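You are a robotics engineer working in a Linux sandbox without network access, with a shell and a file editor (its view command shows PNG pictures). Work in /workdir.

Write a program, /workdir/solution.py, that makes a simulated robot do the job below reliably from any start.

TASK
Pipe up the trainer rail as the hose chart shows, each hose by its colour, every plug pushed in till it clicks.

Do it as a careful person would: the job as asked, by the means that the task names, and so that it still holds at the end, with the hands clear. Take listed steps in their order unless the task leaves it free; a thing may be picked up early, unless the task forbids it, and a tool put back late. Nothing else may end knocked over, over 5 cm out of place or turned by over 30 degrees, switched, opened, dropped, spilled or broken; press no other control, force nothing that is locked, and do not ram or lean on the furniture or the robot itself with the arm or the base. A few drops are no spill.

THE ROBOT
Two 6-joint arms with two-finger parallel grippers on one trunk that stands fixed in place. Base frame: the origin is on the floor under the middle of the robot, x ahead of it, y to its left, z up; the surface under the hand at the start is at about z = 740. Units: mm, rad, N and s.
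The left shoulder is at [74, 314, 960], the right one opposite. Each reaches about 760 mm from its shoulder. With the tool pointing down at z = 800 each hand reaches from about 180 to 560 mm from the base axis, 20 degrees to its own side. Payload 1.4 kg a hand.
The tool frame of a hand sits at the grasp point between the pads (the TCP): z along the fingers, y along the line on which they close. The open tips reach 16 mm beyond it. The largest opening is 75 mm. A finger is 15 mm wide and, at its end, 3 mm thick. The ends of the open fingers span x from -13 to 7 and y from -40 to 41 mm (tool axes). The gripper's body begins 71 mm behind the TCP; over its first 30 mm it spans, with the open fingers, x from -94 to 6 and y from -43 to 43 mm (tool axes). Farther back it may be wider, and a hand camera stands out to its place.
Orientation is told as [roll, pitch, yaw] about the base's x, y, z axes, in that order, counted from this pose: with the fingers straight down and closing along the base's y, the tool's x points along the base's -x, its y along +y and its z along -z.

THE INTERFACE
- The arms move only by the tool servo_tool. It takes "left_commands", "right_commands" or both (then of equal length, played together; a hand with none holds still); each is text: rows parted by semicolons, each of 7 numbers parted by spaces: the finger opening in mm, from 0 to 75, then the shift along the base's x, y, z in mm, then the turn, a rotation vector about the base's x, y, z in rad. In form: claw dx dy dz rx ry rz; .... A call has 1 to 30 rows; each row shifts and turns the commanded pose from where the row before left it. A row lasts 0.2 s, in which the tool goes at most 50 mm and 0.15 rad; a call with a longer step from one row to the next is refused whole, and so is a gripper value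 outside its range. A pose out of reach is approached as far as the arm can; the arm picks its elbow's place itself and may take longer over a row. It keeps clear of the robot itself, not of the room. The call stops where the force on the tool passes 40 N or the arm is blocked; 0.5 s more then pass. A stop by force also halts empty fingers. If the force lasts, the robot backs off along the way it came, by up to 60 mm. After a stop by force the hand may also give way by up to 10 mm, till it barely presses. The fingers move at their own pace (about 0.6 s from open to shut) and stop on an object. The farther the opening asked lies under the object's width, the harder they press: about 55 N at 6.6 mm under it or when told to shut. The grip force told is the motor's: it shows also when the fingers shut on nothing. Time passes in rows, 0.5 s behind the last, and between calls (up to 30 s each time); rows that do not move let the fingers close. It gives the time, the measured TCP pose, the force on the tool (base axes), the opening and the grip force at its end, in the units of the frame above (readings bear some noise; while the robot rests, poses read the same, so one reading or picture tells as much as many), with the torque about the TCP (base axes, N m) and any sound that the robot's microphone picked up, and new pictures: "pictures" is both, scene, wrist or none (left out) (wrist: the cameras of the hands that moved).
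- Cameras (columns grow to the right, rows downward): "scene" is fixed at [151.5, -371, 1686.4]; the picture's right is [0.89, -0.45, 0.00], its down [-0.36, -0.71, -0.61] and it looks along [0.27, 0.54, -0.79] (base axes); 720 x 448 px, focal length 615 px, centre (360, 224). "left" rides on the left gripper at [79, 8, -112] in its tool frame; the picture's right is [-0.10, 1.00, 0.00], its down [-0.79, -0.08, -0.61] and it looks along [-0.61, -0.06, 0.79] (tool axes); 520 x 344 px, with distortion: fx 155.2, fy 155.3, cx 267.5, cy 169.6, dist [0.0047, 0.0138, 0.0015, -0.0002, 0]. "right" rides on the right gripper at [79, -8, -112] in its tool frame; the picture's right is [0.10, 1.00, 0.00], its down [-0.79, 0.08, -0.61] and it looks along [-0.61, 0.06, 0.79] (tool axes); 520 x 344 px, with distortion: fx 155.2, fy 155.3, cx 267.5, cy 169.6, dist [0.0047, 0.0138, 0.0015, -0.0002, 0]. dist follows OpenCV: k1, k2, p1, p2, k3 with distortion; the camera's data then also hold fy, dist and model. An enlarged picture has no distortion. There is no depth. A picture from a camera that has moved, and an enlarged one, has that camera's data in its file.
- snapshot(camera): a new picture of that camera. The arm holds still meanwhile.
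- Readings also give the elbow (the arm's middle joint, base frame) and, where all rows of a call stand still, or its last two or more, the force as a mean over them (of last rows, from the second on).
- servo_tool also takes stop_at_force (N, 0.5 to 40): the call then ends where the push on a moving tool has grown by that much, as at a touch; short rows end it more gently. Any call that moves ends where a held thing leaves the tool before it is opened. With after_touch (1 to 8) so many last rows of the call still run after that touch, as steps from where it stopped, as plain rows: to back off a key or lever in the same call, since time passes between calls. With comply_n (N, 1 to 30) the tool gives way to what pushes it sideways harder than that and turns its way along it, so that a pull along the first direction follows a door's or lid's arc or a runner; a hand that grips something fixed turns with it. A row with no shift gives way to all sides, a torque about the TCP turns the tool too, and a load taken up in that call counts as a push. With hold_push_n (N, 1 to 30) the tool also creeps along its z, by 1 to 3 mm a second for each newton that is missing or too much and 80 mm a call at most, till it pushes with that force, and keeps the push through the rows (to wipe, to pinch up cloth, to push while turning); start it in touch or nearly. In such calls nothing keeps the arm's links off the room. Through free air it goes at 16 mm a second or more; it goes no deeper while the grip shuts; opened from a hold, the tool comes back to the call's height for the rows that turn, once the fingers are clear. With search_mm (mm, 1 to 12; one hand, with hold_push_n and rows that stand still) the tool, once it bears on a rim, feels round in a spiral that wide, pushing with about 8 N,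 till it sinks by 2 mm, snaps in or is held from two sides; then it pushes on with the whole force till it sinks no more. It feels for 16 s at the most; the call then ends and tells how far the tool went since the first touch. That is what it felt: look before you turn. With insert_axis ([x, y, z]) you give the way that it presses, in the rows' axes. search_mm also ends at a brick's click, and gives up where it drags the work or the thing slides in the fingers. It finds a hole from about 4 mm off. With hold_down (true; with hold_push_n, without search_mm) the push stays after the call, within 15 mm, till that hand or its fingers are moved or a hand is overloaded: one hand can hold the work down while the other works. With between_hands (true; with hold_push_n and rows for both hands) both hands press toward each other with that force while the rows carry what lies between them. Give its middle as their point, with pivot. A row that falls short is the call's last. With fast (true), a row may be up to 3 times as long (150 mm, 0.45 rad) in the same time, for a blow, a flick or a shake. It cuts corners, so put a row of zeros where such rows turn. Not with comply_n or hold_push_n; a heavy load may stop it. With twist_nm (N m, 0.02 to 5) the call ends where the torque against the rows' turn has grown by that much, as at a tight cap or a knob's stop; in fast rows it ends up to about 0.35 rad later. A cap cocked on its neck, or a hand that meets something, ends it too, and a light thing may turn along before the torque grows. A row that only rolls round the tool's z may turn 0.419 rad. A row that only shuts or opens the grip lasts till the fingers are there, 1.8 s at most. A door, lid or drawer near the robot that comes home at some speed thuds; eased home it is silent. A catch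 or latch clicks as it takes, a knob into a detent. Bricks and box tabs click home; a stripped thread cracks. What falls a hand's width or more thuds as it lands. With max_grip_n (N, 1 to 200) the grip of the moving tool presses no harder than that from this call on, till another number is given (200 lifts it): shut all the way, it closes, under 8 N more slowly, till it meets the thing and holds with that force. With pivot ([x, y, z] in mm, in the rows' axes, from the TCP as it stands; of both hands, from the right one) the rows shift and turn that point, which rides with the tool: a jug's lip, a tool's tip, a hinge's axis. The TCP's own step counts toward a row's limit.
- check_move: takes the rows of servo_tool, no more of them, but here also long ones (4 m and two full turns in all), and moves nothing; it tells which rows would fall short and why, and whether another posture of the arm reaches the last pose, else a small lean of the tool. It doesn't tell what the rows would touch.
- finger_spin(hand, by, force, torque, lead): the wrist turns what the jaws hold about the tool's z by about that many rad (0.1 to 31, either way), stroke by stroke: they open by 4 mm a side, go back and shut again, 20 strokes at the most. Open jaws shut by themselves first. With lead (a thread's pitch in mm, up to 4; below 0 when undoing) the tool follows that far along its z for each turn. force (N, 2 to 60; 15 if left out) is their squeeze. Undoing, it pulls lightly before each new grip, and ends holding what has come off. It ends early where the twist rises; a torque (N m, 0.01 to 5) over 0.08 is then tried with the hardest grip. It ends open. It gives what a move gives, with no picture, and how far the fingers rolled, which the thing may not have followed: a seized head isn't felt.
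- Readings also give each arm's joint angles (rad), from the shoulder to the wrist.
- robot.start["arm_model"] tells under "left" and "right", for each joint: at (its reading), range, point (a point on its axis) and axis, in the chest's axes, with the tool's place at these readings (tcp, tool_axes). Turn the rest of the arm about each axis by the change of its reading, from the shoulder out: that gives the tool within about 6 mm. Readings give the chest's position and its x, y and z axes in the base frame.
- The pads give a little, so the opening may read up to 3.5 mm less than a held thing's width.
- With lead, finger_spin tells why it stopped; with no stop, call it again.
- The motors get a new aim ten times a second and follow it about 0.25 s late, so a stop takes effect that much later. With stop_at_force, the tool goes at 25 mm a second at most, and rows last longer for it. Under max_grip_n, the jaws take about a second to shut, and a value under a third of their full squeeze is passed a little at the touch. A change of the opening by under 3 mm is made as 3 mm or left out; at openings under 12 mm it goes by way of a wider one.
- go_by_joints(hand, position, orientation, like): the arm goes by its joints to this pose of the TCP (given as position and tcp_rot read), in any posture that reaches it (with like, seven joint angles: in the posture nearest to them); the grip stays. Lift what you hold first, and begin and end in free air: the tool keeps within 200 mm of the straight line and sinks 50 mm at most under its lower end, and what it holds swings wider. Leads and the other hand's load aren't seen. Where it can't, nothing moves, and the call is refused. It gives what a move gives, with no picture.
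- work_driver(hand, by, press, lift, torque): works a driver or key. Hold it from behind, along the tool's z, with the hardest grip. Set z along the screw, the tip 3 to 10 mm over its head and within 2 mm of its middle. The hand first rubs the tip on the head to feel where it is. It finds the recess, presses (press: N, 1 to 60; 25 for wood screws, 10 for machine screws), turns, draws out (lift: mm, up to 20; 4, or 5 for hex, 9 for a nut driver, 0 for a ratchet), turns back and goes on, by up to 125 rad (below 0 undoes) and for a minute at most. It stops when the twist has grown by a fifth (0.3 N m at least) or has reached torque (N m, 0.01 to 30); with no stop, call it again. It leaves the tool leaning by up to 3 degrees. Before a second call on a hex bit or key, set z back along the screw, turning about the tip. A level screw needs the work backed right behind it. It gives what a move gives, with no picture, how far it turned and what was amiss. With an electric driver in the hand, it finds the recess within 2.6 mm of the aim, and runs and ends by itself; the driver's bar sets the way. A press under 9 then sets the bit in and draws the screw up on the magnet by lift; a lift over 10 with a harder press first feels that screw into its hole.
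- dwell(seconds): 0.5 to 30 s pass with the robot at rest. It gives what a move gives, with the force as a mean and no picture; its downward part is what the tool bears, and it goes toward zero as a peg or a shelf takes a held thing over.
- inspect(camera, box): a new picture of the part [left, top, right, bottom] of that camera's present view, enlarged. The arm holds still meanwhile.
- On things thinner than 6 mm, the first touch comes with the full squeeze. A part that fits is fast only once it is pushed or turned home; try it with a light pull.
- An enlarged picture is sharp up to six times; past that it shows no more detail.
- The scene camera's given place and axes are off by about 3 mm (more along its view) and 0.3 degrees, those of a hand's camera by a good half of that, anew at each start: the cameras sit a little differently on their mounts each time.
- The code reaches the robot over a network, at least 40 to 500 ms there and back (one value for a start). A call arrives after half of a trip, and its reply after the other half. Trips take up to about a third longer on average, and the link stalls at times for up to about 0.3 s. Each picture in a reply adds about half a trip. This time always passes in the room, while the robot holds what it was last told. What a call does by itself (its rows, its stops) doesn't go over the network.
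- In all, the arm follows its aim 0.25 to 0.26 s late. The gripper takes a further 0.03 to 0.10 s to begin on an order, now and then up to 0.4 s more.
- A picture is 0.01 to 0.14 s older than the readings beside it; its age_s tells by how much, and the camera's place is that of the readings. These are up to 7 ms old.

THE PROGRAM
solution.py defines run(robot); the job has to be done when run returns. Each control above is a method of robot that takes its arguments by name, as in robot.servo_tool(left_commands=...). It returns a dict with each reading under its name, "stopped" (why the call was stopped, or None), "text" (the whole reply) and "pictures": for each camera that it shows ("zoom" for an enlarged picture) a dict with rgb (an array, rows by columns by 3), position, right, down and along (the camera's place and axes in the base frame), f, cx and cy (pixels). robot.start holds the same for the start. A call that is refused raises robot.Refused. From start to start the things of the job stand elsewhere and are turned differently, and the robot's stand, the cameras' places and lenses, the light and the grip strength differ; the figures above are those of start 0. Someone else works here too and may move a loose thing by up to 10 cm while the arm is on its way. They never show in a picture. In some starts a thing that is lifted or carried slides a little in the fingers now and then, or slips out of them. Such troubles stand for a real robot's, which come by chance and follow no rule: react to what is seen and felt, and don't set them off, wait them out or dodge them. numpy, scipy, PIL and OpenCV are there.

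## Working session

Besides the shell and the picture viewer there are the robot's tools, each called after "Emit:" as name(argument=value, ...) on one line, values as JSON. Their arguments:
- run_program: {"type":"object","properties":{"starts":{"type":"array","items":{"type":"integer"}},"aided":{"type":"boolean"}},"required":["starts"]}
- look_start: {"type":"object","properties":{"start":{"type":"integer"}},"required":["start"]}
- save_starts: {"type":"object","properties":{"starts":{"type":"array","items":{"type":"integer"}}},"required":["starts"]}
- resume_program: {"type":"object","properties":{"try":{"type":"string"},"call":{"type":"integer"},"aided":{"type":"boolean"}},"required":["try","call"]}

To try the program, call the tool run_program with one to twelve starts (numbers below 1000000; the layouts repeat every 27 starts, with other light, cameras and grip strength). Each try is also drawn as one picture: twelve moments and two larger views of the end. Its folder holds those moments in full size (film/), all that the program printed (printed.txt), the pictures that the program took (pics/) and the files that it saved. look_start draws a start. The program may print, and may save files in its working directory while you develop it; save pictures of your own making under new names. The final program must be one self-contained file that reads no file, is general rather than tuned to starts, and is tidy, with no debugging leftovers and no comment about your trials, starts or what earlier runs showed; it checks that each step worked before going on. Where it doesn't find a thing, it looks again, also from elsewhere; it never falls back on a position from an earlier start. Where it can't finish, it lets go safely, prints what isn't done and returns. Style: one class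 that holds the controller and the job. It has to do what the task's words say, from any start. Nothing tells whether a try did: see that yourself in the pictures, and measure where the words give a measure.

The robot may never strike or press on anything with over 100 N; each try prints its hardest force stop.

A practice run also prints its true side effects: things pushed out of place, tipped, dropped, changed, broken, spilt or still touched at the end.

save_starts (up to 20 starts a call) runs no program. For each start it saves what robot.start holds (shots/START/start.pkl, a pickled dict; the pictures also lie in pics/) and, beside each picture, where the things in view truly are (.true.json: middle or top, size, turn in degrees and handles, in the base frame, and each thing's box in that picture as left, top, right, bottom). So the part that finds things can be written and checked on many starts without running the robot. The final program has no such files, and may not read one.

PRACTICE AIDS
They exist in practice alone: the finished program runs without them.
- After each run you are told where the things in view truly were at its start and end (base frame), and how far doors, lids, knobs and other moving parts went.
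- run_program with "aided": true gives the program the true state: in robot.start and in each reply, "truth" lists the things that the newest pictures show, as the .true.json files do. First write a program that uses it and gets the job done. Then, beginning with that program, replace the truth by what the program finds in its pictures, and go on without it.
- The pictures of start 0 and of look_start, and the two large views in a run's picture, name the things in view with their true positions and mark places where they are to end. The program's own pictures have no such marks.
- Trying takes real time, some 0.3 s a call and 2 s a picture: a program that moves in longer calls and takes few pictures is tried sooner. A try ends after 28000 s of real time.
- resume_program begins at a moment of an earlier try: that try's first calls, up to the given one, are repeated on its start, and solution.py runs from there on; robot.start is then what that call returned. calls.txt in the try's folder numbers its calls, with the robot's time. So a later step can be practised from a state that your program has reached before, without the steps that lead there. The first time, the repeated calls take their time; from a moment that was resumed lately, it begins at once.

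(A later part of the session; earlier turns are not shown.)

```bash
cd /workdir; sed -n 420,860p dev/sol.py
```

```text
def find_plugs(view, colour):
    """The plugs of a colour that lie on the table in this view, as (likeness, frame), the best first."""
    thickness = cv2.distanceTransform((tint(view, colour) > 0.5).astype(np.uint8), cv2.DIST_L2, 5)
    rows, columns = np.nonzero((thickness > 2) & (thickness == cv2.dilate(thickness, np.ones((5, 5)))))
    spots = on_level(view, np.c_[columns, rows] + 0.5, PLUG_RADIUS)
    radius = thickness[rows, columns] * depth(view, spots) / view["f"]
    plausible = (radius > 4.4) & (radius < 16) & on_table(spots) & (view["hidden"][rows, columns] == 0)
    rotations = np.array([turn(Z * yaw) for yaw in np.arange(36) * np.pi / 18])
    nearby = np.array([(x, y, 0.0) for x in range(-8, 9, 2) for y in range(-8, 9, 2)])
    found, tried = [], []
    for spot in spots[plausible][np.argsort(-radius[plausible])]:
        if all(np.linalg.norm(spot - other) > 6 for other in tried) and len(tried) < 40:
            tried.append(spot)
            scores = likeness(view, colour, rotations, spot + nearby)
            r, p = np.unravel_index(scores.argmax(), scores.shape)
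            found.append((scores[r, p], pose(rotations[r], spot + nearby[p])))
    return apart([entry for entry in found if entry[0] > 0.4], lambda entry: entry)


def apart(entries, score_and_frame):
    """The best-scoring entries of those whose frames nearly coincide."""
    kept = []
    for entry in sorted(entries, key=lambda entry: -score_and_frame(entry)[0]):
        place = score_and_frame(entry)[1][:3, 3]
        if all(np.linalg.norm(place - score_and_frame(other)[1][:3, 3]) > 14 for other in kept):
            kept.append(entry)
    return kept


def body_border(view, plug):
    """Points on the border of a plug's coloured body as the camera sees it, and the way out of the colour."""
    eye = apply(np.linalg.inv(plug), view["pose"][:3, 3])[0]
    scale = view["f"] / max(depth(view, plug[:3, 3]), 30)
    shapes, points, normals = [], [], []
    for corners, coloured in sorted(PLUG_PARTS, key=lambda p: -abs(np.clip(eye, p[0][0, 0], p[0][-1, 0]) - eye)):
        pixels = project(view, apply(plug, corners))
        hull = cv2.convexHull(pixels.astype(np.float32), returnPoints=False)[:, 0]
        corners, pixels = corners[hull], pixels[hull]
        sides = np.roll(pixels, -1, 0) - pixels
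        lengths = np.linalg.norm(sides, axis=1)
        starts = np.r_[0, np.cumsum(lengths)]
        marks = np.linspace(0, starts[-1], int(np.clip(starts[-1] / scale, 8, 150)), endpoint=False)
        side = np.minimum(np.searchsorted(starts, marks, "right") - 1, len(sides) - 1)
        share = ((marks - starts[side]) / np.maximum(lengths[side], 1e-9))[:, None]
        points.append(corners[side] * (1 - share) + np.roll(corners, -1, 0)[side] * share)
        normals.append(unit(sides[side])[:, ::-1] * [1, -1])
        shapes.append((pixels, sides, coloured))
    points, normals = np.vstack(points), np.vstack(normals)
    pixels, colours = project(view, apply(plug, points)), []
    for offset in (-0.6, -0.05, 0.05, 0.6):
        colours.append(np.zeros(len(points), bool))
        for corners, sides, coloured in shapes:
            to = (pixels + offset * scale * normals)[:, None] - corners
            colours[-1][(sides[:, 0] * to[..., 1] - sides[:, 1] * to[..., 0] >= 0).all(1)] = coloured
    keep = (colours[0] == colours[1]) & (colours[1] != colours[2]) & (colours[2] == colours[3])
    return points[keep], (normals * np.where(colours[1], 1, -1)[:, None])[keep]


def fit_plug(view, colour, start, spread, rounds, held=False):
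    """Move a plug's frame till its body's border fits the picture. Also gives the share of the border that fits."""
    plug, weight = start, np.linalg.inv(spread)
    for reach in rounds:
        points, across = body_border(view, plug)
        usable = (points[:, 0] < -8) | ((points[:, 0] > 11.9) & (np.abs(points[:, 1]) < 6)) | (not held)
        points, across = points[usable], across[usable]
        if len(points) < 10:
            return start, 0.0
        pixels = project(view, apply(plug, points))
        scale = view["f"] / max(depth(view, plug[:3, 3]), 30)
        span = reach * scale + 3
        offsets = np.arange(-span, span + 0.01, 0.5)
        probes = pixels[:, None] + offsets[None, :, None] * across[:, None]
        rgb, coloured = sample(view["soft"], probes), sample(tint(view, colour), probes)
        fall = coloured[:, :-6] - coloured[:, 6:]
        strength = np.linalg.norm(rgb[:, 2:-4] - rgb[:, 4:-2], axis=2) * np.clip(fall, 0, 0.2)
        best, shift, _ = strongest(strength, offsets[3:-3], span)
        seen = (fall[np.arange(len(best)), best] > 0.2) & in_picture(view, pixels)
        pixels = pixels + shift[:, None] * across
        for _ in range(3):
            placed = apply(plug, points)
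            slope = edge_slopes(view, placed, across) / scale
            rows = np.c_[slope, np.cross(placed - plug[:3, 3], slope)]
            misses = ((pixels - project(view, placed)) * across).sum(1) / scale
            trust = seen * ((1 + (misses / (0.7 * reach)) ** 2) * (0.1 + 0.3 * reach)) ** -2
            pull = rows.T @ (trust * misses) - weight @ gap_between(start, plug)
            plug = stepped(plug, np.linalg.solve(rows.T @ (rows * trust[:, None]) + weight, pull))
    return plug, float(np.mean(seen & (np.abs(misses) < 0.25 + 0.5 / scale)))


def refit_plug(view, colour, frame, sd, starts, held=False):
    """The best fit near a frame, tried from several starts; sd and starts are in that frame's axes.

    A held plug shows too little of its border to tell its distance, so it is only moved across the line of sight.
    """
    local = dict(view, pose=np.linalg.inv(frame) @ view["pose"])
    spread = np.diag(np.square(sd))
    if held:
        sight = np.r_[unit(local["pose"][:3, 3]), 0, 0, 0]
        spread = np.linalg.inv(np.linalg.inv(spread) + 400 * np.outer(sight, sight))
    fits = [fit_plug(local, colour, start, spread, (2, 1, 0.5, 0.4), held) for start in starts]
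    plug, share = max(fits, key=lambda fit: fit[1])
    return frame @ plug, share


def lying_plugs(view, colour):
    """The plugs of a colour on the table in this view, fitted, as dicts with a score from 0 to 1."""
    plugs = []
    for alike, frame in find_plugs(view, colour)[:6]:
        frame, share = refit_plug(view, colour, frame, (3, 3, 1.5, 0.05, 0.08, 0.2), [np.eye(4)])
        if alike * share > 0.27:
            plugs.append(dict(colour=colour, frame=frame, score=alike * share, reach=-PLUG_TAIL))
    return plugs


# ---------------------------------------------------------------- hoses on the map

def find_hose(view, colour, frame):
    """The frame of the short, free stretch of hose that lies nearest to this one in the view; None if there is none."""
    on, beside = (np.array([(x, y, -4) for x in range(-9, 10, 3) for y in ys], float) for ys in ((-1.5, 0, 1.5), (-7, 7)))
    found = []
    for aside, yaw in itertools.product(np.arange(-16, 16.1, 0.5), np.arange(-0.42, 0.43, 0.07)):
        trial = frame @ pose(turn(Z * yaw), Y * aside)
        hose, bare = (sample(tint(view, colour), project(view, apply(trial, spots))).mean() for spots in (on, beside))
        found.append((hose * (1 - bare) - 0.008 * abs(aside), trial))
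    score, best = max(found, key=lambda entry: entry[0])
    return best if score > 0.4 else None


def trace(litter, colour, starts, length):
    """Follow a hose over the map from the best of these starts; rows of x, y and the way onward, every STEP mm."""
    match = np.where(litter == COLOURS.index(colour), 1, np.where(litter == BARE, 0, 0.45))
    match = cv2.GaussianBlur(match.astype(np.float32), (0, 0), 1.5)
    bends = np.array([-0.24, -0.14, -0.06, 0, 0.06, 0.14, 0.24])
    paths, scores = np.array(starts, float)[:, None], np.zeros(len(starts))
    for _ in range(int(length / STEP)):
        ways = (paths[:, -1, 2, None] + bends).ravel()
        places = np.repeat(paths[:, -1, :2], len(bends), 0) + STEP * np.c_[np.cos(ways), np.sin(ways)]
        totals = (scores[:, None] - 5 * bends ** 2).ravel() + on_map(match, places)
        order = np.argsort(-totals)
        distinct = np.unique(np.round(np.c_[places / 2.5, ways / 0.12])[order], axis=0, return_index=True)[1]
        kept = order[np.sort(distinct)[:400]]
        paths, scores = np.concatenate([paths[kept // len(bends)], np.c_[places, ways][kept, None]], 1), totals[kept]
    lost = np.convolve(on_map(litter, paths[0]) < 0, np.ones(5), "full")[4:] >= 5
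    return paths[0][:max(1, np.argmax(np.r_[lost, True]))]


# ---------------------------------------------------------------- the order of the work

def trouble(colour, spans, covers):
    """How much the other hoses would be in the way if this one were fitted now. Spans: where the loose ones lie."""
    (low, high), (right, left) = spans[colour], ZONES[colour]
    middle, goal = (low + high) / 2, (right + left) / 2
    second_plug = high if middle > goal else low
    dragged = sorted((second_plug, min(max(second_plug, left - 240), right + 240)))
    cost = 0
    for other in set(COLOURS) - {colour}:
        a, b = spans.get(other, ZONES[other])
        if other in spans:
            cost += min(max(3 * (min(b, left + 22) - max(a, right - 22)), 0), 75) + 12 * ((other, colour) in covers)
            cost += 60 * (min(middle, goal) < (a + b) / 2 < max(middle, goal))
        else:
            cost += 60 * (dragged[0] < b + 22 and dragged[1] > a - 22)
    return cost


def free_slots(colour, spans):
    """Places along the rail where this hose has room to lie, each with the room at its sides."""
    taken = sorted(tuple(spans.get(other, ZONES[other])) for other in COLOURS if other != colour)
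    wishes = [y + aside for y in ZONES[colour] for aside in (-35, 35)] + list(TABLE_ENDS)
    slots, edge = {}, TABLE_ENDS[0]
    for low, high in taken + [(TABLE_ENDS[1],) * 2]:
        room = min(95, (low - edge) / 2)
        if room > 68:
            slots.update({round(min(max(wish, edge + room), low - room), -1): room for wish in wishes})
        edge = max(edge, high)
    return slots.items()


def disorder(spans):
    """How many hoses at least must change places before all lie in the order of their ports."""
    middles, runs = [sum(spans.get(colour, ZONES[colour])) for colour in COLOURS], []
    for middle in middles:
        runs.append(1 + max([run for run, other in zip(runs, middles) if other > middle], default=0))
    return len(middles) - max(runs)


def first_step(spans, covers, efforts):
    """The first step of the cheapest way to fit the loose hoses so that none is buried under another.

    A step is a colour and the slot that it is laid in, or None if it is fitted. Efforts: what is known of first steps.
    """
    queue, seen, count = [(0, 0, 0, spans, covers, ())], set(), itertools.count(1)
    while queue:
        _, _, cost, spans, covers, steps = heapq.heappop(queue)
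        if not spans:
            return steps[0] if steps else None
        state = frozenset(spans.items())
        if state in seen and len(steps) > 1:
            continue
        seen.add(state)
        for colour, (low, high) in spans.items():
            rest = {other: span for other, span in spans.items() if other != colour}
            options = [(None, trouble(colour, spans, covers), rest)]
            if len(seen) < 3000:
                lifting = 25 + 35 * any(under == colour for _, under in covers)
                options += [(slot, lifting + 0.3 * (95 - room) + 0.01 * abs(slot - (low + high) / 2),
                             {**rest, colour: (slot - 50, slot + 50)})
                            for slot, room in free_slots(colour, spans) if abs(slot - (low + high) / 2) < 650]
            for slot, price, after in options:
                total = cost + price + (0 if steps else efforts.get((colour, slot), EASY / 2))
                heapq.heappush(queue, (total + 30 * disorder(after) + 2 * len(after), next(count), total, after,
                                       {pair for pair in covers if colour not in pair}, steps + ((colour, slot),)))
    return None


class HoseFitter:
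    """The controller of the two arms, and the job. One hand works at a time while the other is parked."""

    def __init__(self, robot):
        self.robot, self.reading, self.sounds = robot, robot.start, ""
        self.chest = np.array(robot.start["chest position"], float)
        self.arms = robot.start["arm_model"]
        self.lens = {hand: robot.start["pictures"][hand] for hand in HANDS}
        self.mount = {hand: np.linalg.inv(self.read_tool(hand)) @ self.read_camera(self.lens[hand]) for hand in HANDS}
        self.aim = {hand: self.read_tool(hand) for hand in HANDS}
        self.hand, self.claw, self.trim = HANDS[0], OPEN, np.zeros(3)
        self.table_colour = {hand: np.array([150.0, 145, 100]) for hand in HANDS}

        # The rail's place and turn in the base frame and both arms' errors, with their covariance.
        self.errors = np.r_[520.0, 370.0, TABLE_Z, 0.0, np.zeros(2 * len(ARM_SD))]
        self.doubt = np.diag(np.r_[50.0, 150.0, 1.5, 0.05, ARM_SD, ARM_SD] ** 2)

        self.held = None
        self.filled, self.pressed_again, self.searched = set(), set(), False
        self.sightings = {}
        self.litter = np.full(MAP_X.shape, UNSEEN)
        self.setbacks, self.shifts = [], []

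    # ------------------------------------------------------------ where the hands are

    def read_tool(self, hand):
        rotation = Rotation.from_euler("xyz", self.reading[hand + "_tcp_rot"]).as_matrix()
        return pose(rotation @ DOWN, self.reading[hand + "_position"])

    @staticmethod
    def read_camera(picture):
        return pose(squared_up([picture["right"], picture["down"], picture["along"]]), picture["position"])

    def joints(self):
        return np.array(self.reading[self.hand + "_joint angles"])[JOINTS]

    def chain(self, hand, angles):
        """The tool's pose at these joint angles, and each joint's axis and a point on it."""
        arm, frame, axes, points = self.arms[hand], pose(position=self.chest), [], []
        for j, angle in zip(JOINTS, angles):
            axis, point = np.array(arm["axis"][j]), np.array(arm["point"][j])
            axes.append(frame[:3, :3] @ axis)
            points.append(apply(frame, point))
            frame = frame @ about(axis * (angle - arm["at"][j]), point)
        return frame @ pose(squared_up(arm["tool_axes"]), arm["tcp"]), np.array(axes), np.array(points)

    @staticmethod
    def share(hand):
        """Which of the errors belong to this arm."""
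        return 4 + len(ARM_SD) * HANDS.index(hand) + np.arange(len(ARM_SD))

    def rail(self, errors=None):
        errors = self.errors if errors is None else errors
        return pose(turn(Z * errors[3]), errors[:3])

    def correction(self, hand, angles, errors=None):
        """The transform from a pose as the arm reads it to the true pose in the rail's frame."""
        own = (self.errors if errors is None else errors)[self.share(hand)]
        tool, axes, points = self.chain(hand, angles)
        masses = (((points[1] + points[2]) / 2, 2, 1.2), ((points[2] + points[3]) / 2, 3, 1.0),
                  (points[4], 4, 0.4), (points[5] + 40 * tool[:3, 2], 6, 0.8))
        load = np.zeros(6)
        for centre, count, mass in masses:
            lever = centre - points[:count]
            load[:count] += 0.00981 * mass * (lever[:, 0] * axes[:count, 1] - lever[:, 1] * axes[:count, 0])
        bent = self.chain(hand, angles + own[:6] + own[PLAY] + load * np.r_[0, own[11:15], 0])[0]
        foot = shifted(about(np.r_[own[6:8], 0], points[0]), own[8:11])
        return np.linalg.inv(self.rail(errors)) @ foot @ bent @ np.linalg.inv(tool)

    def tool(self):
        return self.correction(self.hand, self.joints()) @ self.read_tool(self.hand)

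    def camera(self, read, errors=None):
        own = (self.errors if errors is None else errors)[self.share(self.hand)]
        return self.correction(self.hand, self.joints(), errors) @ read @ pose(turn(own[18:21]), own[15:18])

    def solve(self, hand, target):
        """The joint angles and the reading at which the tool truly is at target, and whether it gets there."""
        low, high = np.array(self.arms[hand]["range"])[JOINTS].T
        angles = np.array([0, 0.5, 1.7, 0.5, 1.57, 0])
        for _ in range(3):
            wanted = np.linalg.inv(self.correction(hand, angles)) @ target
            for _ in range(15):
                tool, axes, points = self.chain(hand, angles)
                miss = gap_between(tool, wanted) * [1, 1, 1, 200, 200, 200]
                if np.linalg.norm(miss) < 0.3:
                    break
                slopes = np.c_[np.cross(axes, tool[:3, 3] - points), 200 * axes].T
                step = np.linalg.solve(slopes.T @ slopes + 25 * np.eye(6), slopes.T @ miss)
                angles = np.clip(angles + step / max(1, np.abs(step).max() / 0.4),
                                 low + JOINT_MARGIN, high - JOINT_MARGIN)
        return angles, wanted, np.linalg.norm(miss) < 1

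    def is_clear(self, tool):
        """Whether a hand at this pose keeps off the rail, the plugs in it, the table and the robot itself."""
        camera = apply(tool, CAMERA_CORNERS)
        points = np.vstack([camera] + [apply(tool, finger_points(AJAR, side)) for side in (1, -1)])
        x, y, z = points.T
        hits = (x > 3) & (z < 18) & (y < 74) & (y > -744)
        hits |= (x > 10) & (z < 79) & (y < 40) & (y > -700)
        for port, place in enumerate(PORTS):
            hits |= (x > (-42 if port in self.filled else -3)) & (np.hypot(y - place[1], z - PORT_Z) < 11.5)
        x, y, z = apply(self.rail(), camera).T
        camera_hits = (camera[:, 2] < 15) | (np.hypot(x, y) < TRUNK_RADIUS) | ((x < STAND_FRONT) & (z < STAND_TOP))
        return not (hits.any() or camera_hits.any())

    def can_take(self, hand, *tools):
        return all(map(self.is_clear, tools)) and all(self.solve(hand, tool)[2] for tool in tools)

    # ------------------------------------------------------------ motion

    def servo(self, steps):
        """Play these rows; False if the arm was stopped or fell short."""
        hand = self.hand
        rows = "; ".join(" ".join("%.5f" % value for value in (self.claw, *step)) for step in steps)
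        self.reading = self.robot.servo_tool(**{hand + "_commands": rows})
        self.sounds += str(self.reading.get("heard", ""))
        arrived = not self.reading["stopped"] and "out of reach" not in self.reading["text"]
        for step in steps:
            self.aim[hand] = stepped(self.aim[hand], step)
        if not arrived:
            self.aim[hand] = self.read_tool(hand)
        play = self.share(hand)[PLAY]
        kept = 0.9 * np.exp(-np.abs(np.array(steps)[:, :3]).sum() / 60)
        self.errors[play] *= kept
        self.doubt[play] *= kept
        self.doubt[:, play] *= kept
        self.doubt[play, play] += (1 - kept ** 2) * ARM_SD[PLAY] ** 2
        return arrived

    def rows_through(self, aims, pace):
        """Rows of at most pace mm through these commanded poses."""
        steps = []
        for here, there in zip(aims, aims[1:]):
            whole = gap_between(here, there)
            count = 1 + int(max(np.linalg.norm(whole[:3]) / pace, np.linalg.norm(whole[3:]) / min(0.14, pace / 200)))
            steps += [whole / count] * count
        return steps

    def aim_for(self, target):
        return shifted(self.solve(self.hand, target)[1], self.trim)

    def move(self, *targets, pace=40.0):
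        steps = self.rows_through([self.aim[self.hand], *map(self.aim_for, targets)], pace)
        steps[-1:] = [0.7 * steps[-1], 0.3 * steps[-1]]
        return all(self.servo(steps[first:first + 30]) for first in range(0, len(steps), 30))

    def arrive(self, target):
        """In free air: take the hand's resting pose for the commanded one where they differ, and make up the rest."""
        resting = self.read_tool(self.hand)
        if np.linalg.norm(gap_between(resting, self.aim[self.hand]) * [1, 1, 1, 120, 120, 120]) < 4:
            return True
        self.aim[self.hand] = resting
        return self.move(target)

    def travel(self, target):
        """Take the empty hand to a target, high over the hoses unless it is near."""
        here, self.trim = self.tool(), np.zeros(3)
        far = np.linalg.norm(gap_between(here, target)[:3]) > 25
        high = [shifted(frame, Z * (SAFE_Z - frame[2, 3])) for frame in (here, target) if far and frame[2, 3] < SAFE_Z - 5]
        return self.move(*high, target) and self.arrive(target)

    def grip(self, opening):
        self.claw = opening
        self.servo([np.zeros(6)])
        return self.reading[self.hand + "_finger_gap"]

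    def in_base(self, x, y, z, yaw, pitch):
        """A pose given in the base frame for the left hand, mirrored for the right one."""
        side = 1 if self.hand == "left" else -1
        return np.linalg.inv(self.rail()) @ pose(hand_turn(yaw * side, pitch), (x, y * side, z))

    def park(self):
        self.claw = OPEN
        self.travel(self.in_base(300, 470, 960, 0.3, 0.3))

    def use(self, hand):
        if hand != self.hand:
            self.park()
            self.hand = hand

    # ------------------------------------------------------------ seeing

    def look(self, point, width):
        """An enlarged picture of the hand's camera round a point, with the camera's true pose."""
        lens = self.lens[self.hand]
        size = np.array(lens["rgb"].shape[1::-1])
        wide = dict(pose=self.camera(self.read_tool(self.hand) @ self.mount[self.hand]), f=lens["f"],
                    centre=np.array([lens["cx"], lens["cy"]]))
        half = size * width / size[0] / 2
        middle = np.clip(project(wide, point), half, size - half)
        reply = self.robot.inspect(camera=self.hand, box=[int(round(v)) for v in (*(middle - half), *(middle + half))])
        self.sounds += str(reply.get("heard", ""))
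        picture = reply["pictures"]["zoom"]
        rgb, read = np.asarray(picture["rgb"], np.float32), self.read_camera(picture)
        soft = cv2.GaussianBlur(rgb, (0, 0), 0.7)
        view = dict(rgb=rgb, soft=soft, grey=soft[..., :2].mean(2), read=read, pose=self.camera(read), f=picture["f"],
                    centre=np.array([picture["cx"], picture["cy"]]), hidden=np.zeros(rgb.shape[:2], np.float32), tints={})
        tool = self.tool()
        for side in (1, -1):
            paint_out(view, apply(tool, finger_points(self.reading[self.hand + "_finger_gap"], side)))
        for plug in [in_port(port, HOME) for port in self.filled] + ([tool @ self.held["frame"]] if self.held else []):
            if depth(view, plug[:3, 3]) > 60:
                for corners, _ in PLUG_PARTS:
                    paint_out(view, apply(plug, corners * [1, 1.2, 1.2]))
        bare = table_colour(view)
        if bare is not None:
            self.table_colour[self.hand] = bare
        view["table"] = self.table_colour[self.hand]
        return view

    def slopes(self, frame_for):
        """How a frame that depends on the errors changes with each of them."""
        here, slopes = frame_for(self.errors), np.zeros((6, len(self.errors)))
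        for k in (*range(4), *self.share(self.hand)):
            nudged = self.errors.copy()
            nudged[k] += 1e-4
            slopes[:, k] = gap_between(here, frame_for(nudged)) / 1e-4
        return slopes

    def trust_fingertips(self):
        """The arm's errors may turn the hand by degrees, but they shift its fingertips by millimetres only."""
        read = self.read_tool(self.hand)
        slopes = self.slopes(lambda errors: self.rail(errors) @ self.correction(self.hand, self.joints(), errors) @ read)[:3]
        gain = self.doubt @ slopes.T @ np.linalg.inv(slopes @ self.doubt @ slopes.T + 25 * np.eye(3))
        self.doubt = self.doubt - gain @ slopes @ self.doubt
```

```bash
cd /workdir; sed -n 860,1378p dev/sol.py
```

```text
        self.doubt = self.doubt - gain @ slopes @ self.doubt

    def learn(self, read, seen, information):
        """Update the errors from a camera pose that the rail's picture gave (an iterated Kalman step)."""
        noise = np.linalg.inv(information + 1e-6 * np.eye(6)) + np.diag([0.15] * 3 + [0.0005] * 3) ** 2
        before = self.errors.copy()
        for _ in range(2):
            slopes = self.slopes(lambda errors: self.camera(read, errors))
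            gain = self.doubt @ slopes.T @ np.linalg.inv(slopes @ self.doubt @ slopes.T + noise)
            self.errors = before + gain @ (gap_between(self.camera(read), seen) + slopes @ (self.errors - before))
        self.doubt = self.doubt - gain @ slopes @ self.doubt
        self.doubt = (self.doubt + self.doubt.T) / 2

    def register(self, views, search=False):
        """Fit the camera to the rail in views taken from one place, and learn from it."""
        read, start = views[0]["read"], views[0]["pose"]
        slopes = self.slopes(lambda errors: self.camera(read, errors))
        spread = slopes @ self.doubt @ slopes.T + np.diag([0.5] * 3 + [0.002] * 3) ** 2

        def best_fit(guesses):
            fits = [fit_camera(views, guess, match_edges, spread, (3, 2, 1.2, 0.8, 0.8)) for guess in guesses]
            return max(fits, key=lambda fit: (np.abs(fit[2]) < 0.6).sum())

        seen, information, misses = best_fit([start] + (guess_camera(views, spread) if search else []))
        if search:
            # The row of ports alone looks the same from all round it.
            seen, information, misses = best_fit([about(Y * 0.04 * k, PORTS[0]) @ seen for k in (0, -1, 1, -2, 2, -3, 3)])
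        least, share = (100, 0.9) if search else (20, 0.7)
        found = (np.abs(misses) < 0.6).sum() > max(least, share * len(misses))
        if found:
            self.learn(read, seen, information)
            for view in views:
                view["pose"] = self.camera(view["read"])
        return found

    def calibrate(self):
        """Find the rail and learn this arm's errors by looking at it from several poses; start over if they disagree."""
        self.travel(self.in_base(*CALIBRATION[0]))
        self.trust_fingertips()
        before = self.errors, self.doubt
        for stands in (CALIBRATION, CALIBRATION[::-1]):
            self.errors, self.doubt = before[0].copy(), before[1].copy()
            found = 0
            for stand in stands:
                self.travel(self.in_base(*stand))
                middle = np.clip(self.tool()[1, 3], -500, -150)
                found += self.register([self.look([0, middle + aside, 50], 170) for aside in (-170, 170)], search=True)
                if found == 4:
                    return True
        return found >= 2

    def survey(self, viewpoint):
        """Look at each stretch of the table that may have changed, for plugs and for where hoses lie."""
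        x, aside, z, pitch = viewpoint
        for station in STATIONS[::1 if self.hand == "left" else -1]:
            stand = pose(hand_turn(0, pitch), (x, station + aside, z))
            hands = [] if station in self.sightings else [hand for hand in HANDS if self.solve(hand, stand)[2]]
            if not hands:
                continue
            self.use(self.hand if self.hand in hands else hands[0])
            self.claw = OPEN
            self.travel(stand)
            view = self.look([-140, station, 0], 260)
            self.register([view])
            self.sightings[station] = [plug for colour in COLOURS for plug in lying_plugs(view, colour)
                                       if abs(plug["frame"][1, 3] - station) < 125]
            strip = np.abs(MAP_Y[0, :, None] - STATIONS).argmin(1) == list(STATIONS).index(station)
            self.litter[:, strip] = hose_map(view, np.stack([MAP_X, MAP_Y, 0 * MAP_X + 4], -1)[:, strip])
        self.map_plugs()

    def map_plugs(self):
        """Enter the loose plugs' metal parts in the map, in the colour of their hose."""
        for index, colour in enumerate(COLOURS):
            for plug in self.loose_plugs(colour):
                along, aside, _ = apply(np.linalg.inv(plug["frame"]), np.stack([MAP_X, MAP_Y, 0 * MAP_X], -1)).transpose(2, 0, 1)
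                inside = np.abs(aside) < np.interp(along, (-PLUG_TAIL, -12, 17, 18, PLUG_TIP), (4, 6, 7, 3.5, 3.5), 0, 0)
                self.litter[inside & (self.litter == BARE)] = index

    def forget(self, *ys):
        """Drop what is known of the table between these places along the rail."""
        for station in STATIONS[(STATIONS > min(ys) - 115) & (STATIONS < max(ys) + 115)]:
            self.sightings.pop(station, None)

    def open_ports(self, colour):
        return [port for port, (_, _, wanted) in enumerate(CHART) if wanted == colour and port not in self.filled]

    def anchors(self, colour):
        """The places along the rail at which a hose is plugged in."""
        return [y for port, (_, y, wanted) in enumerate(CHART) if wanted == colour and port in self.filled]

    def loose_plugs(self, colour):
        """As many of the best sightings of a colour as it has ports to fill."""
        seen = [plug for found in self.sightings.values() for plug in found if plug["colour"] == colour]
        return apart(seen, lambda plug: (plug["score"], plug["frame"]))[:len(self.open_ports(colour))]

    def stretches(self, colour, starts, outward):
        """Short stretches of a hose, traced from a plug or out toward one that isn't seen.

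        Each faces that plug and has its reach to it, and tells what lies on it and how much it would snag if lifted.
        """
        path = trace(self.litter, colour, starts, HOSE_LENGTH if outward else 0.67 * HOSE_LENGTH)
        found = []
        for k, (x, y, way) in enumerate(path):
            frame = lying(x, y, way if outward else way + np.pi)
            labels = on_map(self.litter, apply(frame, np.mgrid[-4:5, -1:2, 0:1].reshape(3, -1).T))
            under = [other for other in COLOURS if other != colour and np.mean(labels == COLOURS.index(other)) > 0.4]
            found.append(dict(colour=colour, frame=frame, reach=HOSE_LENGTH - k * STEP if outward else k * STEP,
                              under=under[0] if under else None))
        return [dict(stretch, snag=self.snag(found, stretch["reach"])) for stretch in found]

    def snag(self, stretches, reach):
        """The cost of lifting a hose at this reach, for the hoses that lie on it just behind."""
        return max([10 if len(self.open_ports(stretch["under"])) == 2 else 70 for stretch in stretches
                    if stretch["under"] and reach - 10 < stretch["reach"] < reach + 85], default=0)

    def hose(self, colour):
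        """What the survey shows of a hose: its loose plugs, its stretches, and its span along the rail."""
        plugs, stretches = self.loose_plugs(colour), []
        tails = [[(*apply(plug["frame"], -PLUG_TAIL * X)[:2], heading(plug["frame"]) + np.pi)] for plug in plugs]
        for plug, tail in zip(plugs, tails):
            own = self.stretches(colour, tail, False)
            plug["snag"] = self.snag(own, plug["reach"])
            stretches += own
        if len(plugs) < len(self.open_ports(colour)):
            cells = np.c_[MAP_X.ravel(), MAP_Y.ravel()][self.litter.ravel() == COLOURS.index(colour)][::15]
            starts = (sum(tails, []) or [(-30, y + aside, np.pi) for y in self.anchors(colour) for aside in range(-12, 13, 3)]
                      or [(x, y, way) for x, y in cells for way in np.arange(0, 6.2, 0.4)])
            if starts:
                stretches += [stretch for stretch in self.stretches(colour, starts, True) if stretch["reach"] < 215]
        ys = [part["frame"][1, 3] for part in plugs + stretches]
        return dict(plugs=plugs, stretches=stretches, span=(round(min(ys)), round(max(ys))) if ys else None)

    def depth_in(self, port):
        """How deep a plug of the right colour sits in this port, seen from where the hand is; None if there is none."""
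        views = [self.look(PORTS[port] - 15 * X, width) for width in (110, 260)]
        self.register(views)
        starts = [pose(position=-back * X) for back in (0, 4, 8, 12)]
        plug, share = refit_plug(views[0], CHART[port][2], in_port(port, HOME), (4, 0.3, 0.3, 0.4, 0.03, 0.03), starts)
        return plug[0, 3] + PLUG_TIP if share > 0.35 else None

    # ------------------------------------------------------------ choosing what to do

    def clutter(self, part, first, last, half=18):
        """The share of a strip along a plug or a stretch of hose that other things take up."""
        along, aside = np.mgrid[first:last, -half:half + 1]
        found = on_map(self.litter, apply(part["frame"], np.stack([along, aside, 0 * along], -1)))
        return np.mean((found >= 0) & ((found != COLOURS.index(part["colour"])) | (np.abs(aside) > 12)))

    def grasps(self, part, places, ways, pitches):
        """Ways to take a plug or a stretch of hose, each with its cost."""
        frame = part["frame"]
        setbacks = [job for job in self.setbacks if job["part"]["colour"] == part["colour"]
                    and np.linalg.norm(gap_between(job["part"]["frame"], frame)[:3]) < 25]
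        for along in places:
            cost = 300 * self.clutter(part, along - 12, along + 10) + part["snag"] + 0.4 * abs(along)
            for backward, hand, pitch in itertools.product(ways, HANDS, pitches):
                side = apply(self.rail(), frame[:3, 3])[1] * (1 if hand == "left" else -1)
                failures = sum(2 + (hand == job["hand"]) + (pitch == job["pitch"]) + (along == job["along"]) for job in setbacks)
                yield dict(part=part, hand=hand, pitch=pitch, along=along, backward=backward,
                           cost=cost + 20 * abs(pitch - pitches[0]) + 0.05 * max(0, 50 - side) + 5 * failures)

    @staticmethod
    def grasp_of(job, frame=None):
        return grasp_pose(job["part"]["frame"] if frame is None else frame, job["pitch"], job["along"], job["backward"])

    def can_hold(self, job, *frames):
        """Whether the job's hand can hold its part at these frames, and lift it from the first."""
        tools = [self.grasp_of(job, frame) for frame in frames]
        return self.can_take(job["hand"], *tools, shifted(tools[0], Z * (CARRY_Z - PLUG_RADIUS)))

    def fitting(self, plugs):
        """The cheapest way to take one of a hose's loose plugs straight to a port."""
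        jobs = []
        for plug in plugs:
            place, ports = plug["frame"][:3, 3], self.open_ports(plug["colour"])
            twins = [other["frame"][:3, 3] for other in plugs if other is not plug]
            for port in ports:
                cost = sum(40 * shadow_of(port, twin) for twin in twins)
                if len(ports) == 2:
                    # The left plug belongs in the left port, and the one that draws the hose out goes first.
                    on_left = all(place[1] > twin[1] for twin in twins)
                    cost += 25 * (on_left != (port == ports[0])) + 12 * (on_left != (PORTS[port, 1] > place[1]))
                for job in self.grasps(plug, (0, -4), (False,), PITCHES):
                    failures = sum(other.get("port") == port and other["hand"] == job["hand"] for other in self.setbacks)
                    jobs.append(dict(job, port=port, cost=job["cost"] + cost + 8 * failures))
        return next((job for job in cheapest(jobs)
                     if self.can_hold(job, job["part"]["frame"], in_port(job["port"], HOME))), None)

    def free_spot(self, job, goal):
        """Where the job's hand can lay its part so that the plug lies free, near goal and facing the rail."""
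        part, spots = job["part"], []
        to_part = pose(position=-X * (part["reach"] + PLUG_TAIL))
        slack, anchors = 0.8 * (HOSE_LENGTH - part["reach"]), self.anchors(part["colour"])
        yaws = [2.4, -2.4, 1.9, -1.9, 1.4, -1.4] if job["backward"] else [0, 0.6, -0.6, 1.2, -1.2]
        for x, y, yaw in itertools.product(range(-195, -60, 25), part["frame"][1, 3] + np.arange(-240, 241, 20), yaws):
            plug = lying(x, y, yaw)
            spot = plug @ to_part
            change = gap_between(part["frame"], spot)
            if (TABLE_ENDS[0] + 50 < y < TABLE_ENDS[1] - 50 and TABLE_EDGE < spot[0, 3] < -50
                    and np.linalg.norm(change * [1, 1, 0, 0, 0, 70]) > 45
                    and all(np.hypot(spot[0, 3] + 37, spot[1, 3] - anchor) < slack for anchor in anchors)):
                cost = (250 * self.clutter(dict(part, frame=plug), -45, 36, 26) + 12 * abs(yaw) + 0.1 * abs(x + 85)
                        + 40 * max([shadow_of(port, plug[:3, 3]) for port in self.filled], default=0)
                        + 0.06 * abs(y - goal) + 0.05 * abs(change[1]))
                spots.append(dict(spot=spot, cost=cost))
        return next((entry["spot"] for entry in cheapest(spots)[:300] if self.can_hold(job, entry["spot"])), None)

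    def shifting(self, hose, goal):
        """The cheapest way to draw one end of a hose to a better place, by its plug or by the hose behind it."""
        jobs = [job for plug in hose["plugs"] for job in self.grasps(plug, (0, -4, 13), (False, True), SHIFT_PITCHES)]
        jobs += [dict(job, cost=job["cost"] + 6 + 0.25 * stretch["reach"]) for stretch in hose["stretches"][2::3]
                 for job in self.grasps(stretch, (0,), (False, True), HOSE_PITCHES)]
        for job in cheapest(dict(job, cost=job["cost"] + EASY + 10 * job["backward"]) for job in jobs):
            spot = self.free_spot(job, goal) if self.can_hold(job, job["part"]["frame"]) else None
            if spot is not None:
                return dict(job, spot=spot)
        return None

    def flight(self, job, frame):
        """The legs on which the job's hand lifts its hose from this frame and lays it in its slot."""
        hang = 182 + abs(job["part"]["reach"] - HOSE_LENGTH / 2)
        shoulder = apply(np.linalg.inv(self.rail()), self.chest + self.arms[job["hand"]]["point"][0])
        return flight_path(self.grasp_of(job, frame), job["toward"], job["slot"], job["yaw"], hang, shoulder)

    def lifting(self, hose, slot):
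        """The cheapest way to lift a loose hose by its middle and lay it in a slot."""
        jobs = []
        for stretch in hose["stretches"][::2]:
            off_middle = abs(stretch["reach"] - HOSE_LENGTH / 2)
            ends = [plug["frame"][:3, 3] - stretch["frame"][:3, 3] for plug in hose["plugs"]]
            if off_middle < 50 and stretch["frame"][0, 3] > TABLE_EDGE + 8:
                jobs += [dict(job, slot=slot, yaw=yaw, toward=unit(sum(ends, X)),
                              cost=job["cost"] + 0.3 * off_middle + 15 * (np.pi / 2 - abs(yaw))
                              + 2 * abs(yaw - heading(self.grasp_of(job) @ pose(DOWN))))
                         for job in self.grasps(stretch, (0,), (False, True), HOSE_PITCHES[:1])
                         for yaw in (np.pi / 2, -np.pi / 2, 1.25, -1.25)]
        return next((job for job in cheapest(jobs) if self.can_hold(job, job["part"]["frame"])
                     and self.can_take(job["hand"], *sum(self.flight(job, job["part"]["frame"]), [])[::-1])), None)

    def job_for(self, colour, hose, slot):
        """The job that fits a hose or lays it in a slot or, where that is hard, one that makes it easier."""
        job = self.fitting(hose["plugs"]) if slot is None else self.lifting(hose, slot)
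        moves = 10 * sum(other["part"]["colour"] == colour for other in self.shifts)
        if job is None or job["cost"] > EASY + moves:
            goal = np.mean(PORTS[self.open_ports(colour), 1]) if slot is None else slot
            shift = self.shifting(hose, goal)
            if shift and (job is None or shift["cost"] + moves < job["cost"]):
                job = shift
        return job and dict(job, cost=job["cost"] + moves * ("port" not in job))

    def next_job(self, hoses, by_hose_alone):
        """Finish a hose that has one end in; else take the first step of the best order for the loose ones."""
        for colour, hose in hoses.items():
            if self.anchors(colour) and (hose["plugs"] or by_hose_alone):
                job = self.job_for(colour, hose, None)
                if job or not by_hose_alone:
                    return job
            elif self.anchors(colour):
                return None
        spans = {colour: hose["span"] for colour, hose in hoses.items() if hose["span"] and not self.anchors(colour)}
        covers = {(stretch["under"], colour) for colour in spans for stretch in hoses[colour]["stretches"] if stretch["under"]}
        jobs = {}
        while True:
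            step = first_step(spans, covers, {step: job["cost"] if job else 1000 for step, job in jobs.items()})
            if step is None or step in jobs:
                return jobs.get(step)
            jobs[step] = self.job_for(step[0], hoses[step[0]], step[1])

    # ------------------------------------------------------------ handling plugs and hoses

    def find_again(self, part, frame):
        """Where a plug or a stretch of hose lies, seen from close above; None if it isn't near this frame."""
        self.register([self.look(frame[:3, 3] + 30 * Z, 300)])
        view = self.look(frame[:3, 3], 130)
        if part["reach"] >= 0:
            return find_hose(view, part["colour"], frame)
        seen = [(np.linalg.norm(gap_between(frame, plug["frame"])[:3]), plug["frame"]) for plug in lying_plugs(view, part["colour"])]
        return min([entry for entry in seen if entry[0] < 40], key=lambda entry: entry[0], default=(0, None))[1]

    def take(self, colour, frame):
        """Shut the fingers on what lies at this frame, which centres it between them. Gives their gap."""
        gap = self.grip(SHUT)
        between = np.linalg.inv(self.tool()) @ frame
        between[1, 3] = 0
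        askew = np.arctan2(between[1, 0], abs(between[1, 1])) * np.sign(between[1, 1])
        self.held = dict(colour=colour, frame=between @ pose(turn(-Z * askew)), gap=gap)
        return gap

    def pick(self, job):
        """Look at the job's part from close by and take it. False if it isn't there or isn't in the fingers."""
        part = job["part"]
        frame, self.claw = part["frame"], AJAR
        for _ in range(3):
            found = self.find_again(part, frame) if self.travel(shifted(self.grasp_of(job, frame), Z * HOVER)) else None
            if found is None:
                return False
            change, frame = gap_between(frame, found), found
            if np.linalg.norm(change[:3]) < 10 and abs(change[5]) < 0.2:
                break
            if not self.can_hold(job, frame):
                return False
        by_hose = part["reach"] >= 0
        lowered = shifted(self.grasp_of(job, frame), -Z * (3 if by_hose else np.clip(frame[2, 3] - PLUG_RADIUS + 1, 1, 4)))
        if not self.move(shifted(lowered, 22 * Z), lowered, pace=14):
            return False
        gap = self.take(part["colour"], frame)
        return 2.5 < gap < 7 if by_hose else (12.5 if "port" in job else 5) < gap < 16.5

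    def holding(self, frame):
        """The tool's pose that puts the held part at this frame."""
        return frame @ np.linalg.inv(self.held["frame"])

    def held_at(self):
        return self.tool() @ self.held["frame"]

    def has_hold(self):
        return self.reading[self.hand + "_finger_gap"] > 0.5 * self.held["gap"]

    def follow(self, legs):
        """Take the held part along these legs of tool poses, and back again if it snags. True if it arrives."""
        passed, self.trim = [self.tool()], np.zeros(3)
        for leg in legs:
            free = self.move(*leg, pace=22)
            if not self.has_hold():
                return False
            if not free or np.linalg.norm(gap_between(self.aim[self.hand], self.read_tool(self.hand))[:3]) > SNAG:
                self.move(*passed[::-1], pace=22)
                return False
            passed += leg
        return True

    def carry(self, job, end):
        """Bring the held part low over the table to this frame, first drawing it out from under what lies on its plug."""
        ahead = max(0, int(job["part"]["reach"]) + 20)
        covered = self.clutter(job["part"], job["along"] + 10, min(ahead, 60) + 34, 8) > 0.05
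        legs = carry_path(self.held_at(), end, 40 * covered)
        return self.follow([[self.holding(frame) for frame in leg] for leg in legs])

    def let_go(self):
        self.grip(AJAR + 3)
        self.held, self.trim = None, np.zeros(3)
        tool = self.tool()
        self.move(shifted(tool, 25 * Z), shifted(tool, 50 * Z - 10 * X), pace=20)

    def watch(self, port):
        """Look at the held plug before its port. Gives its tip's place from the port's mouth, or None if it isn't seen."""
        views = [self.look(PORTS[port] - 15 * X, width) for width in (110, 330)]
        self.register(views)
        tool = self.tool()
        expected, sd = tool @ self.held["frame"], (2.5, 1, 2.5, 0.02, 0.12, 0.03)
        starts = [pose(turn(Y * tilt), (0.45 * up, 0, 0.9 * up)) for up in (0, -3, 3) for tilt in (0, -0.2, 0.2)]
        plug, share = refit_plug(views[0], self.held["colour"], expected, sd, starts[:1], held=True)
        if share < 0.6:
            plug, share = refit_plug(views[0], self.held["colour"], expected, sd, starts, held=True)
        if share < 0.3 or not self.has_hold():
            return None
        self.held["frame"] = np.linalg.inv(tool) @ plug
        return apply(plug, PLUG_TIP * X) - PORTS[port]

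    def pressing(self, port, depth_in, forces, leans):
        """Commanded poses under which the soft arm pushes the plug, that deep in a port, with these forces and leans."""
        angles, wanted, _ = self.solve(self.hand, self.holding(in_port(port, depth_in)))
        tool, axes, points = self.chain(self.hand, angles)
        to_read = np.linalg.inv(self.correction(self.hand, angles))
        torques = np.cross(axes, apply(to_read, PORTS[port] + X * depth_in) - points) @ to_read[:3, :3] / 1000
        rest, pivot = np.linalg.inv(tool) @ shifted(wanted, self.trim), apply(to_read, PORTS[port] + X * depth_in / 2)
        return [about(to_read[:3, :3] @ lean, pivot) @ self.chain(self.hand, angles + torques @ force / STIFFNESS)[0] @ rest
                for force, lean in zip(forces, leans)]

    def peck(self, port):
        """Bring the tip from just before the port onto it and press lightly, so that it enters if it meets the hole."""
        before = self.aim_for(self.holding(in_port(port, -4)))
        near = self.rows_through([self.aim[self.hand], before], 8) + [np.zeros(6)]
        onto = self.pressing(port, 7, np.outer((0, 3, 6, 9, 9, 6, 3, 0), X), np.zeros((8, 3)))
        self.servo(near + self.rows_through([before, onto[0]], 4) + self.rows_through(onto, 40))

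    def push(self, port, force, lift, sway):
        """Press the entered plug home and ease off again. The latch takes only a straight plug. True if it clicks."""
        load = np.r_[np.linspace(0, 1, 7), [1] * (16 if sway else 3), np.linspace(1, 0, 6)[1:]]
        phase = (np.arange(len(load)) - 6) * np.pi / 8
        leans = load[:, None] * (NOSE_DOWN * Y + sway * (np.outer(np.cos(phase), Y) + np.outer(np.sin(phase), Z)))
        aims = self.pressing(port, 12, np.outer(load, (force, 0, lift)), leans)
        heard = len(self.sounds)
        if not self.servo([gap_between(a, b) for a, b in zip([self.aim[self.hand], *aims], aims)]):
            self.aim[self.hand] = aims[-1]
        return "snap" in self.sounds[heard:]

    def grip_serves(self, port):
        """Whether the plug sits in the fingers so that it can be pushed home."""
        along, _, up = apply(np.linalg.inv(self.held["frame"]), (-1, 0, 11))
        return -10 < along < 4.5 and abs(up) < 4.5 and self.solve(self.hand, self.holding(in_port(port, HOME)))[2]

    def seat(self, port):
        """Feel the held plug into a port and push it till it clicks."""
        pushes = list(PUSHES)
        tip = self.watch(port)
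        if tip is not None and tip[0] < -6 and self.grip_serves(port):
            near = self.holding(in_port(port, -6))
            tip = self.watch(port) if self.move(near, pace=10) and self.arrive(near) else None
        for _ in range(MAX_PECKS):
            if tip is None or not pushes or not self.grip_serves(port):
                break
            if tip[0] > ENTERED and np.hypot(*tip[1:]) < 2.5:
                if self.push(port, *pushes.pop(0)):
                    return True
            else:
                self.trim[1:] = np.clip(self.trim[1:] - 0.7 * np.clip(tip[1:], -3, 3), -12, 12)
                self.peck(port)
            tip = self.watch(port)
        return False

    def put_back(self, job):
        """Draw the held plug away from its port and lay it on the table."""
        frame = self.held_at()
        if frame[2, 3] > 25:
            self.move(self.holding(shifted(frame, X * min(0, -PLUG_TIP - 25 - frame[0, 3]))), pace=10)
            job = dict(job, part=dict(job["part"], frame=self.held_at()))
            spot = self.free_spot(job, frame[1, 3])
            self.carry(job, lying(-100, frame[1, 3], 0) if spot is None else spot)

    def fit(self, job):
        """Take the held plug to its port and seat it. True once it is seen to sit there."""
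        port = job["port"]
        arrived = self.carry(job, in_port(port, -16))
        in_place = arrived and (self.seat(port) or not self.has_hold())
        if self.has_hold() and not in_place:
            self.put_back(job)
        self.let_go()
        return in_place and self.confirm(port)

    def confirm(self, port):
        """Check from above that a port's plug is home; if it stands out, take it again and push."""
        self.filled.discard(port)
        pitches = [0.5, 0.62, 0.38, 0.5]
        for pitch in pitches:
            above = shifted(grasp_pose(in_port(port, HOME), pitch), 50 * Z - 10 * X)
            self.use(next((hand for hand in (self.hand, *HANDS) if self.solve(hand, shifted(above, -50 * Z))[2]), self.hand))
            self.claw = AJAR + 3
            self.travel(above)
            depth_in = self.depth_in(port)
            if depth_in is None:
                continue
            if depth_in > TIGHT or depth_in > LATCHED and port in self.pressed_again:
                self.filled.add(port)
                return True
            grasp = grasp_pose(in_port(port, depth_in), pitch)
            if self.move(shifted(grasp, 22 * Z), grasp, pace=14) and self.take(CHART[port][2], in_port(port, depth_in)) > 12:
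                if depth_in > LATCHED:
                    self.push(port, *PUSHES[1])
                    self.pressed_again.add(port)
                else:
                    self.seat(port)
            self.let_go()
        return False

    def do(self, job, hose):
        """Carry out one job and forget the stretch of table that it may have changed."""
        self.use(job["hand"])
        places, picked = list(hose["span"]), self.pick(job)
        if picked and "port" in job:
            places.append(PORTS[job["port"], 1])
            done = self.fit(job)
        else:
            if picked:
                self.shifts.append(job)
                places += [job["slot"] - 50, job["slot"] + 50] if "slot" in job else [job["spot"][1, 3]]
            done = picked and (self.follow(self.flight(job, self.held_at())) if "slot" in job else self.carry(job, job["spot"]))
            self.let_go()
        if not done:
            self.setbacks.append(job)
        if "slot" in job and done:
            self.forget(*places[:2])
            self.forget(*places[2:])
        elif len(self.filled) < len(PORTS):
            self.forget(*places)

    # ------------------------------------------------------------ the job

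    def review(self, ports):
        """Look at these ports again, along the rail, starting from the side of the working hand."""
        for port in sorted(ports, reverse=self.hand == "right"):
            if not self.confirm(port):
                self.forget(*ZONES[CHART[port][2]])

    def pipe_up(self):
        in_vain = 0
        for _ in range(MAX_JOBS):
            if len(self.filled) == len(PORTS):
                self.review(self.filled)
            if len(self.filled) == len(PORTS) or in_vain > 2 * len(VIEWPOINTS):
                return
            self.survey(VIEWPOINTS[in_vain % len(VIEWPOINTS)])
            hoses = {colour: self.hose(colour) for colour in COLOURS if self.open_ports(colour)}
            job = self.next_job(hoses, by_hose_alone=self.searched)
            self.searched = job is None
            if job:
                self.do(job, hoses[job["part"]["colour"]])
            else:
                in_vain += 1
                self.review(port for colour, hose in hoses.items() for port in self.open_ports(colour)
                            if len(hose["plugs"]) < len(self.open_ports(colour)))
                self.sightings.clear()

    def run(self):
        self.park()
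        for hand in HANDS[::-1]:
            self.use(hand)
            if not self.calibrate():
                print("Not done: the rail was not found.")
                return
        self.pipe_up()
        self.park()
        for port, (name, _, colour) in enumerate(CHART):
            if port not in self.filled:
                print("Not done: the %s hose is not in %s." % (colour, name))


def run(robot):
    HoseFitter(robot).run()
```

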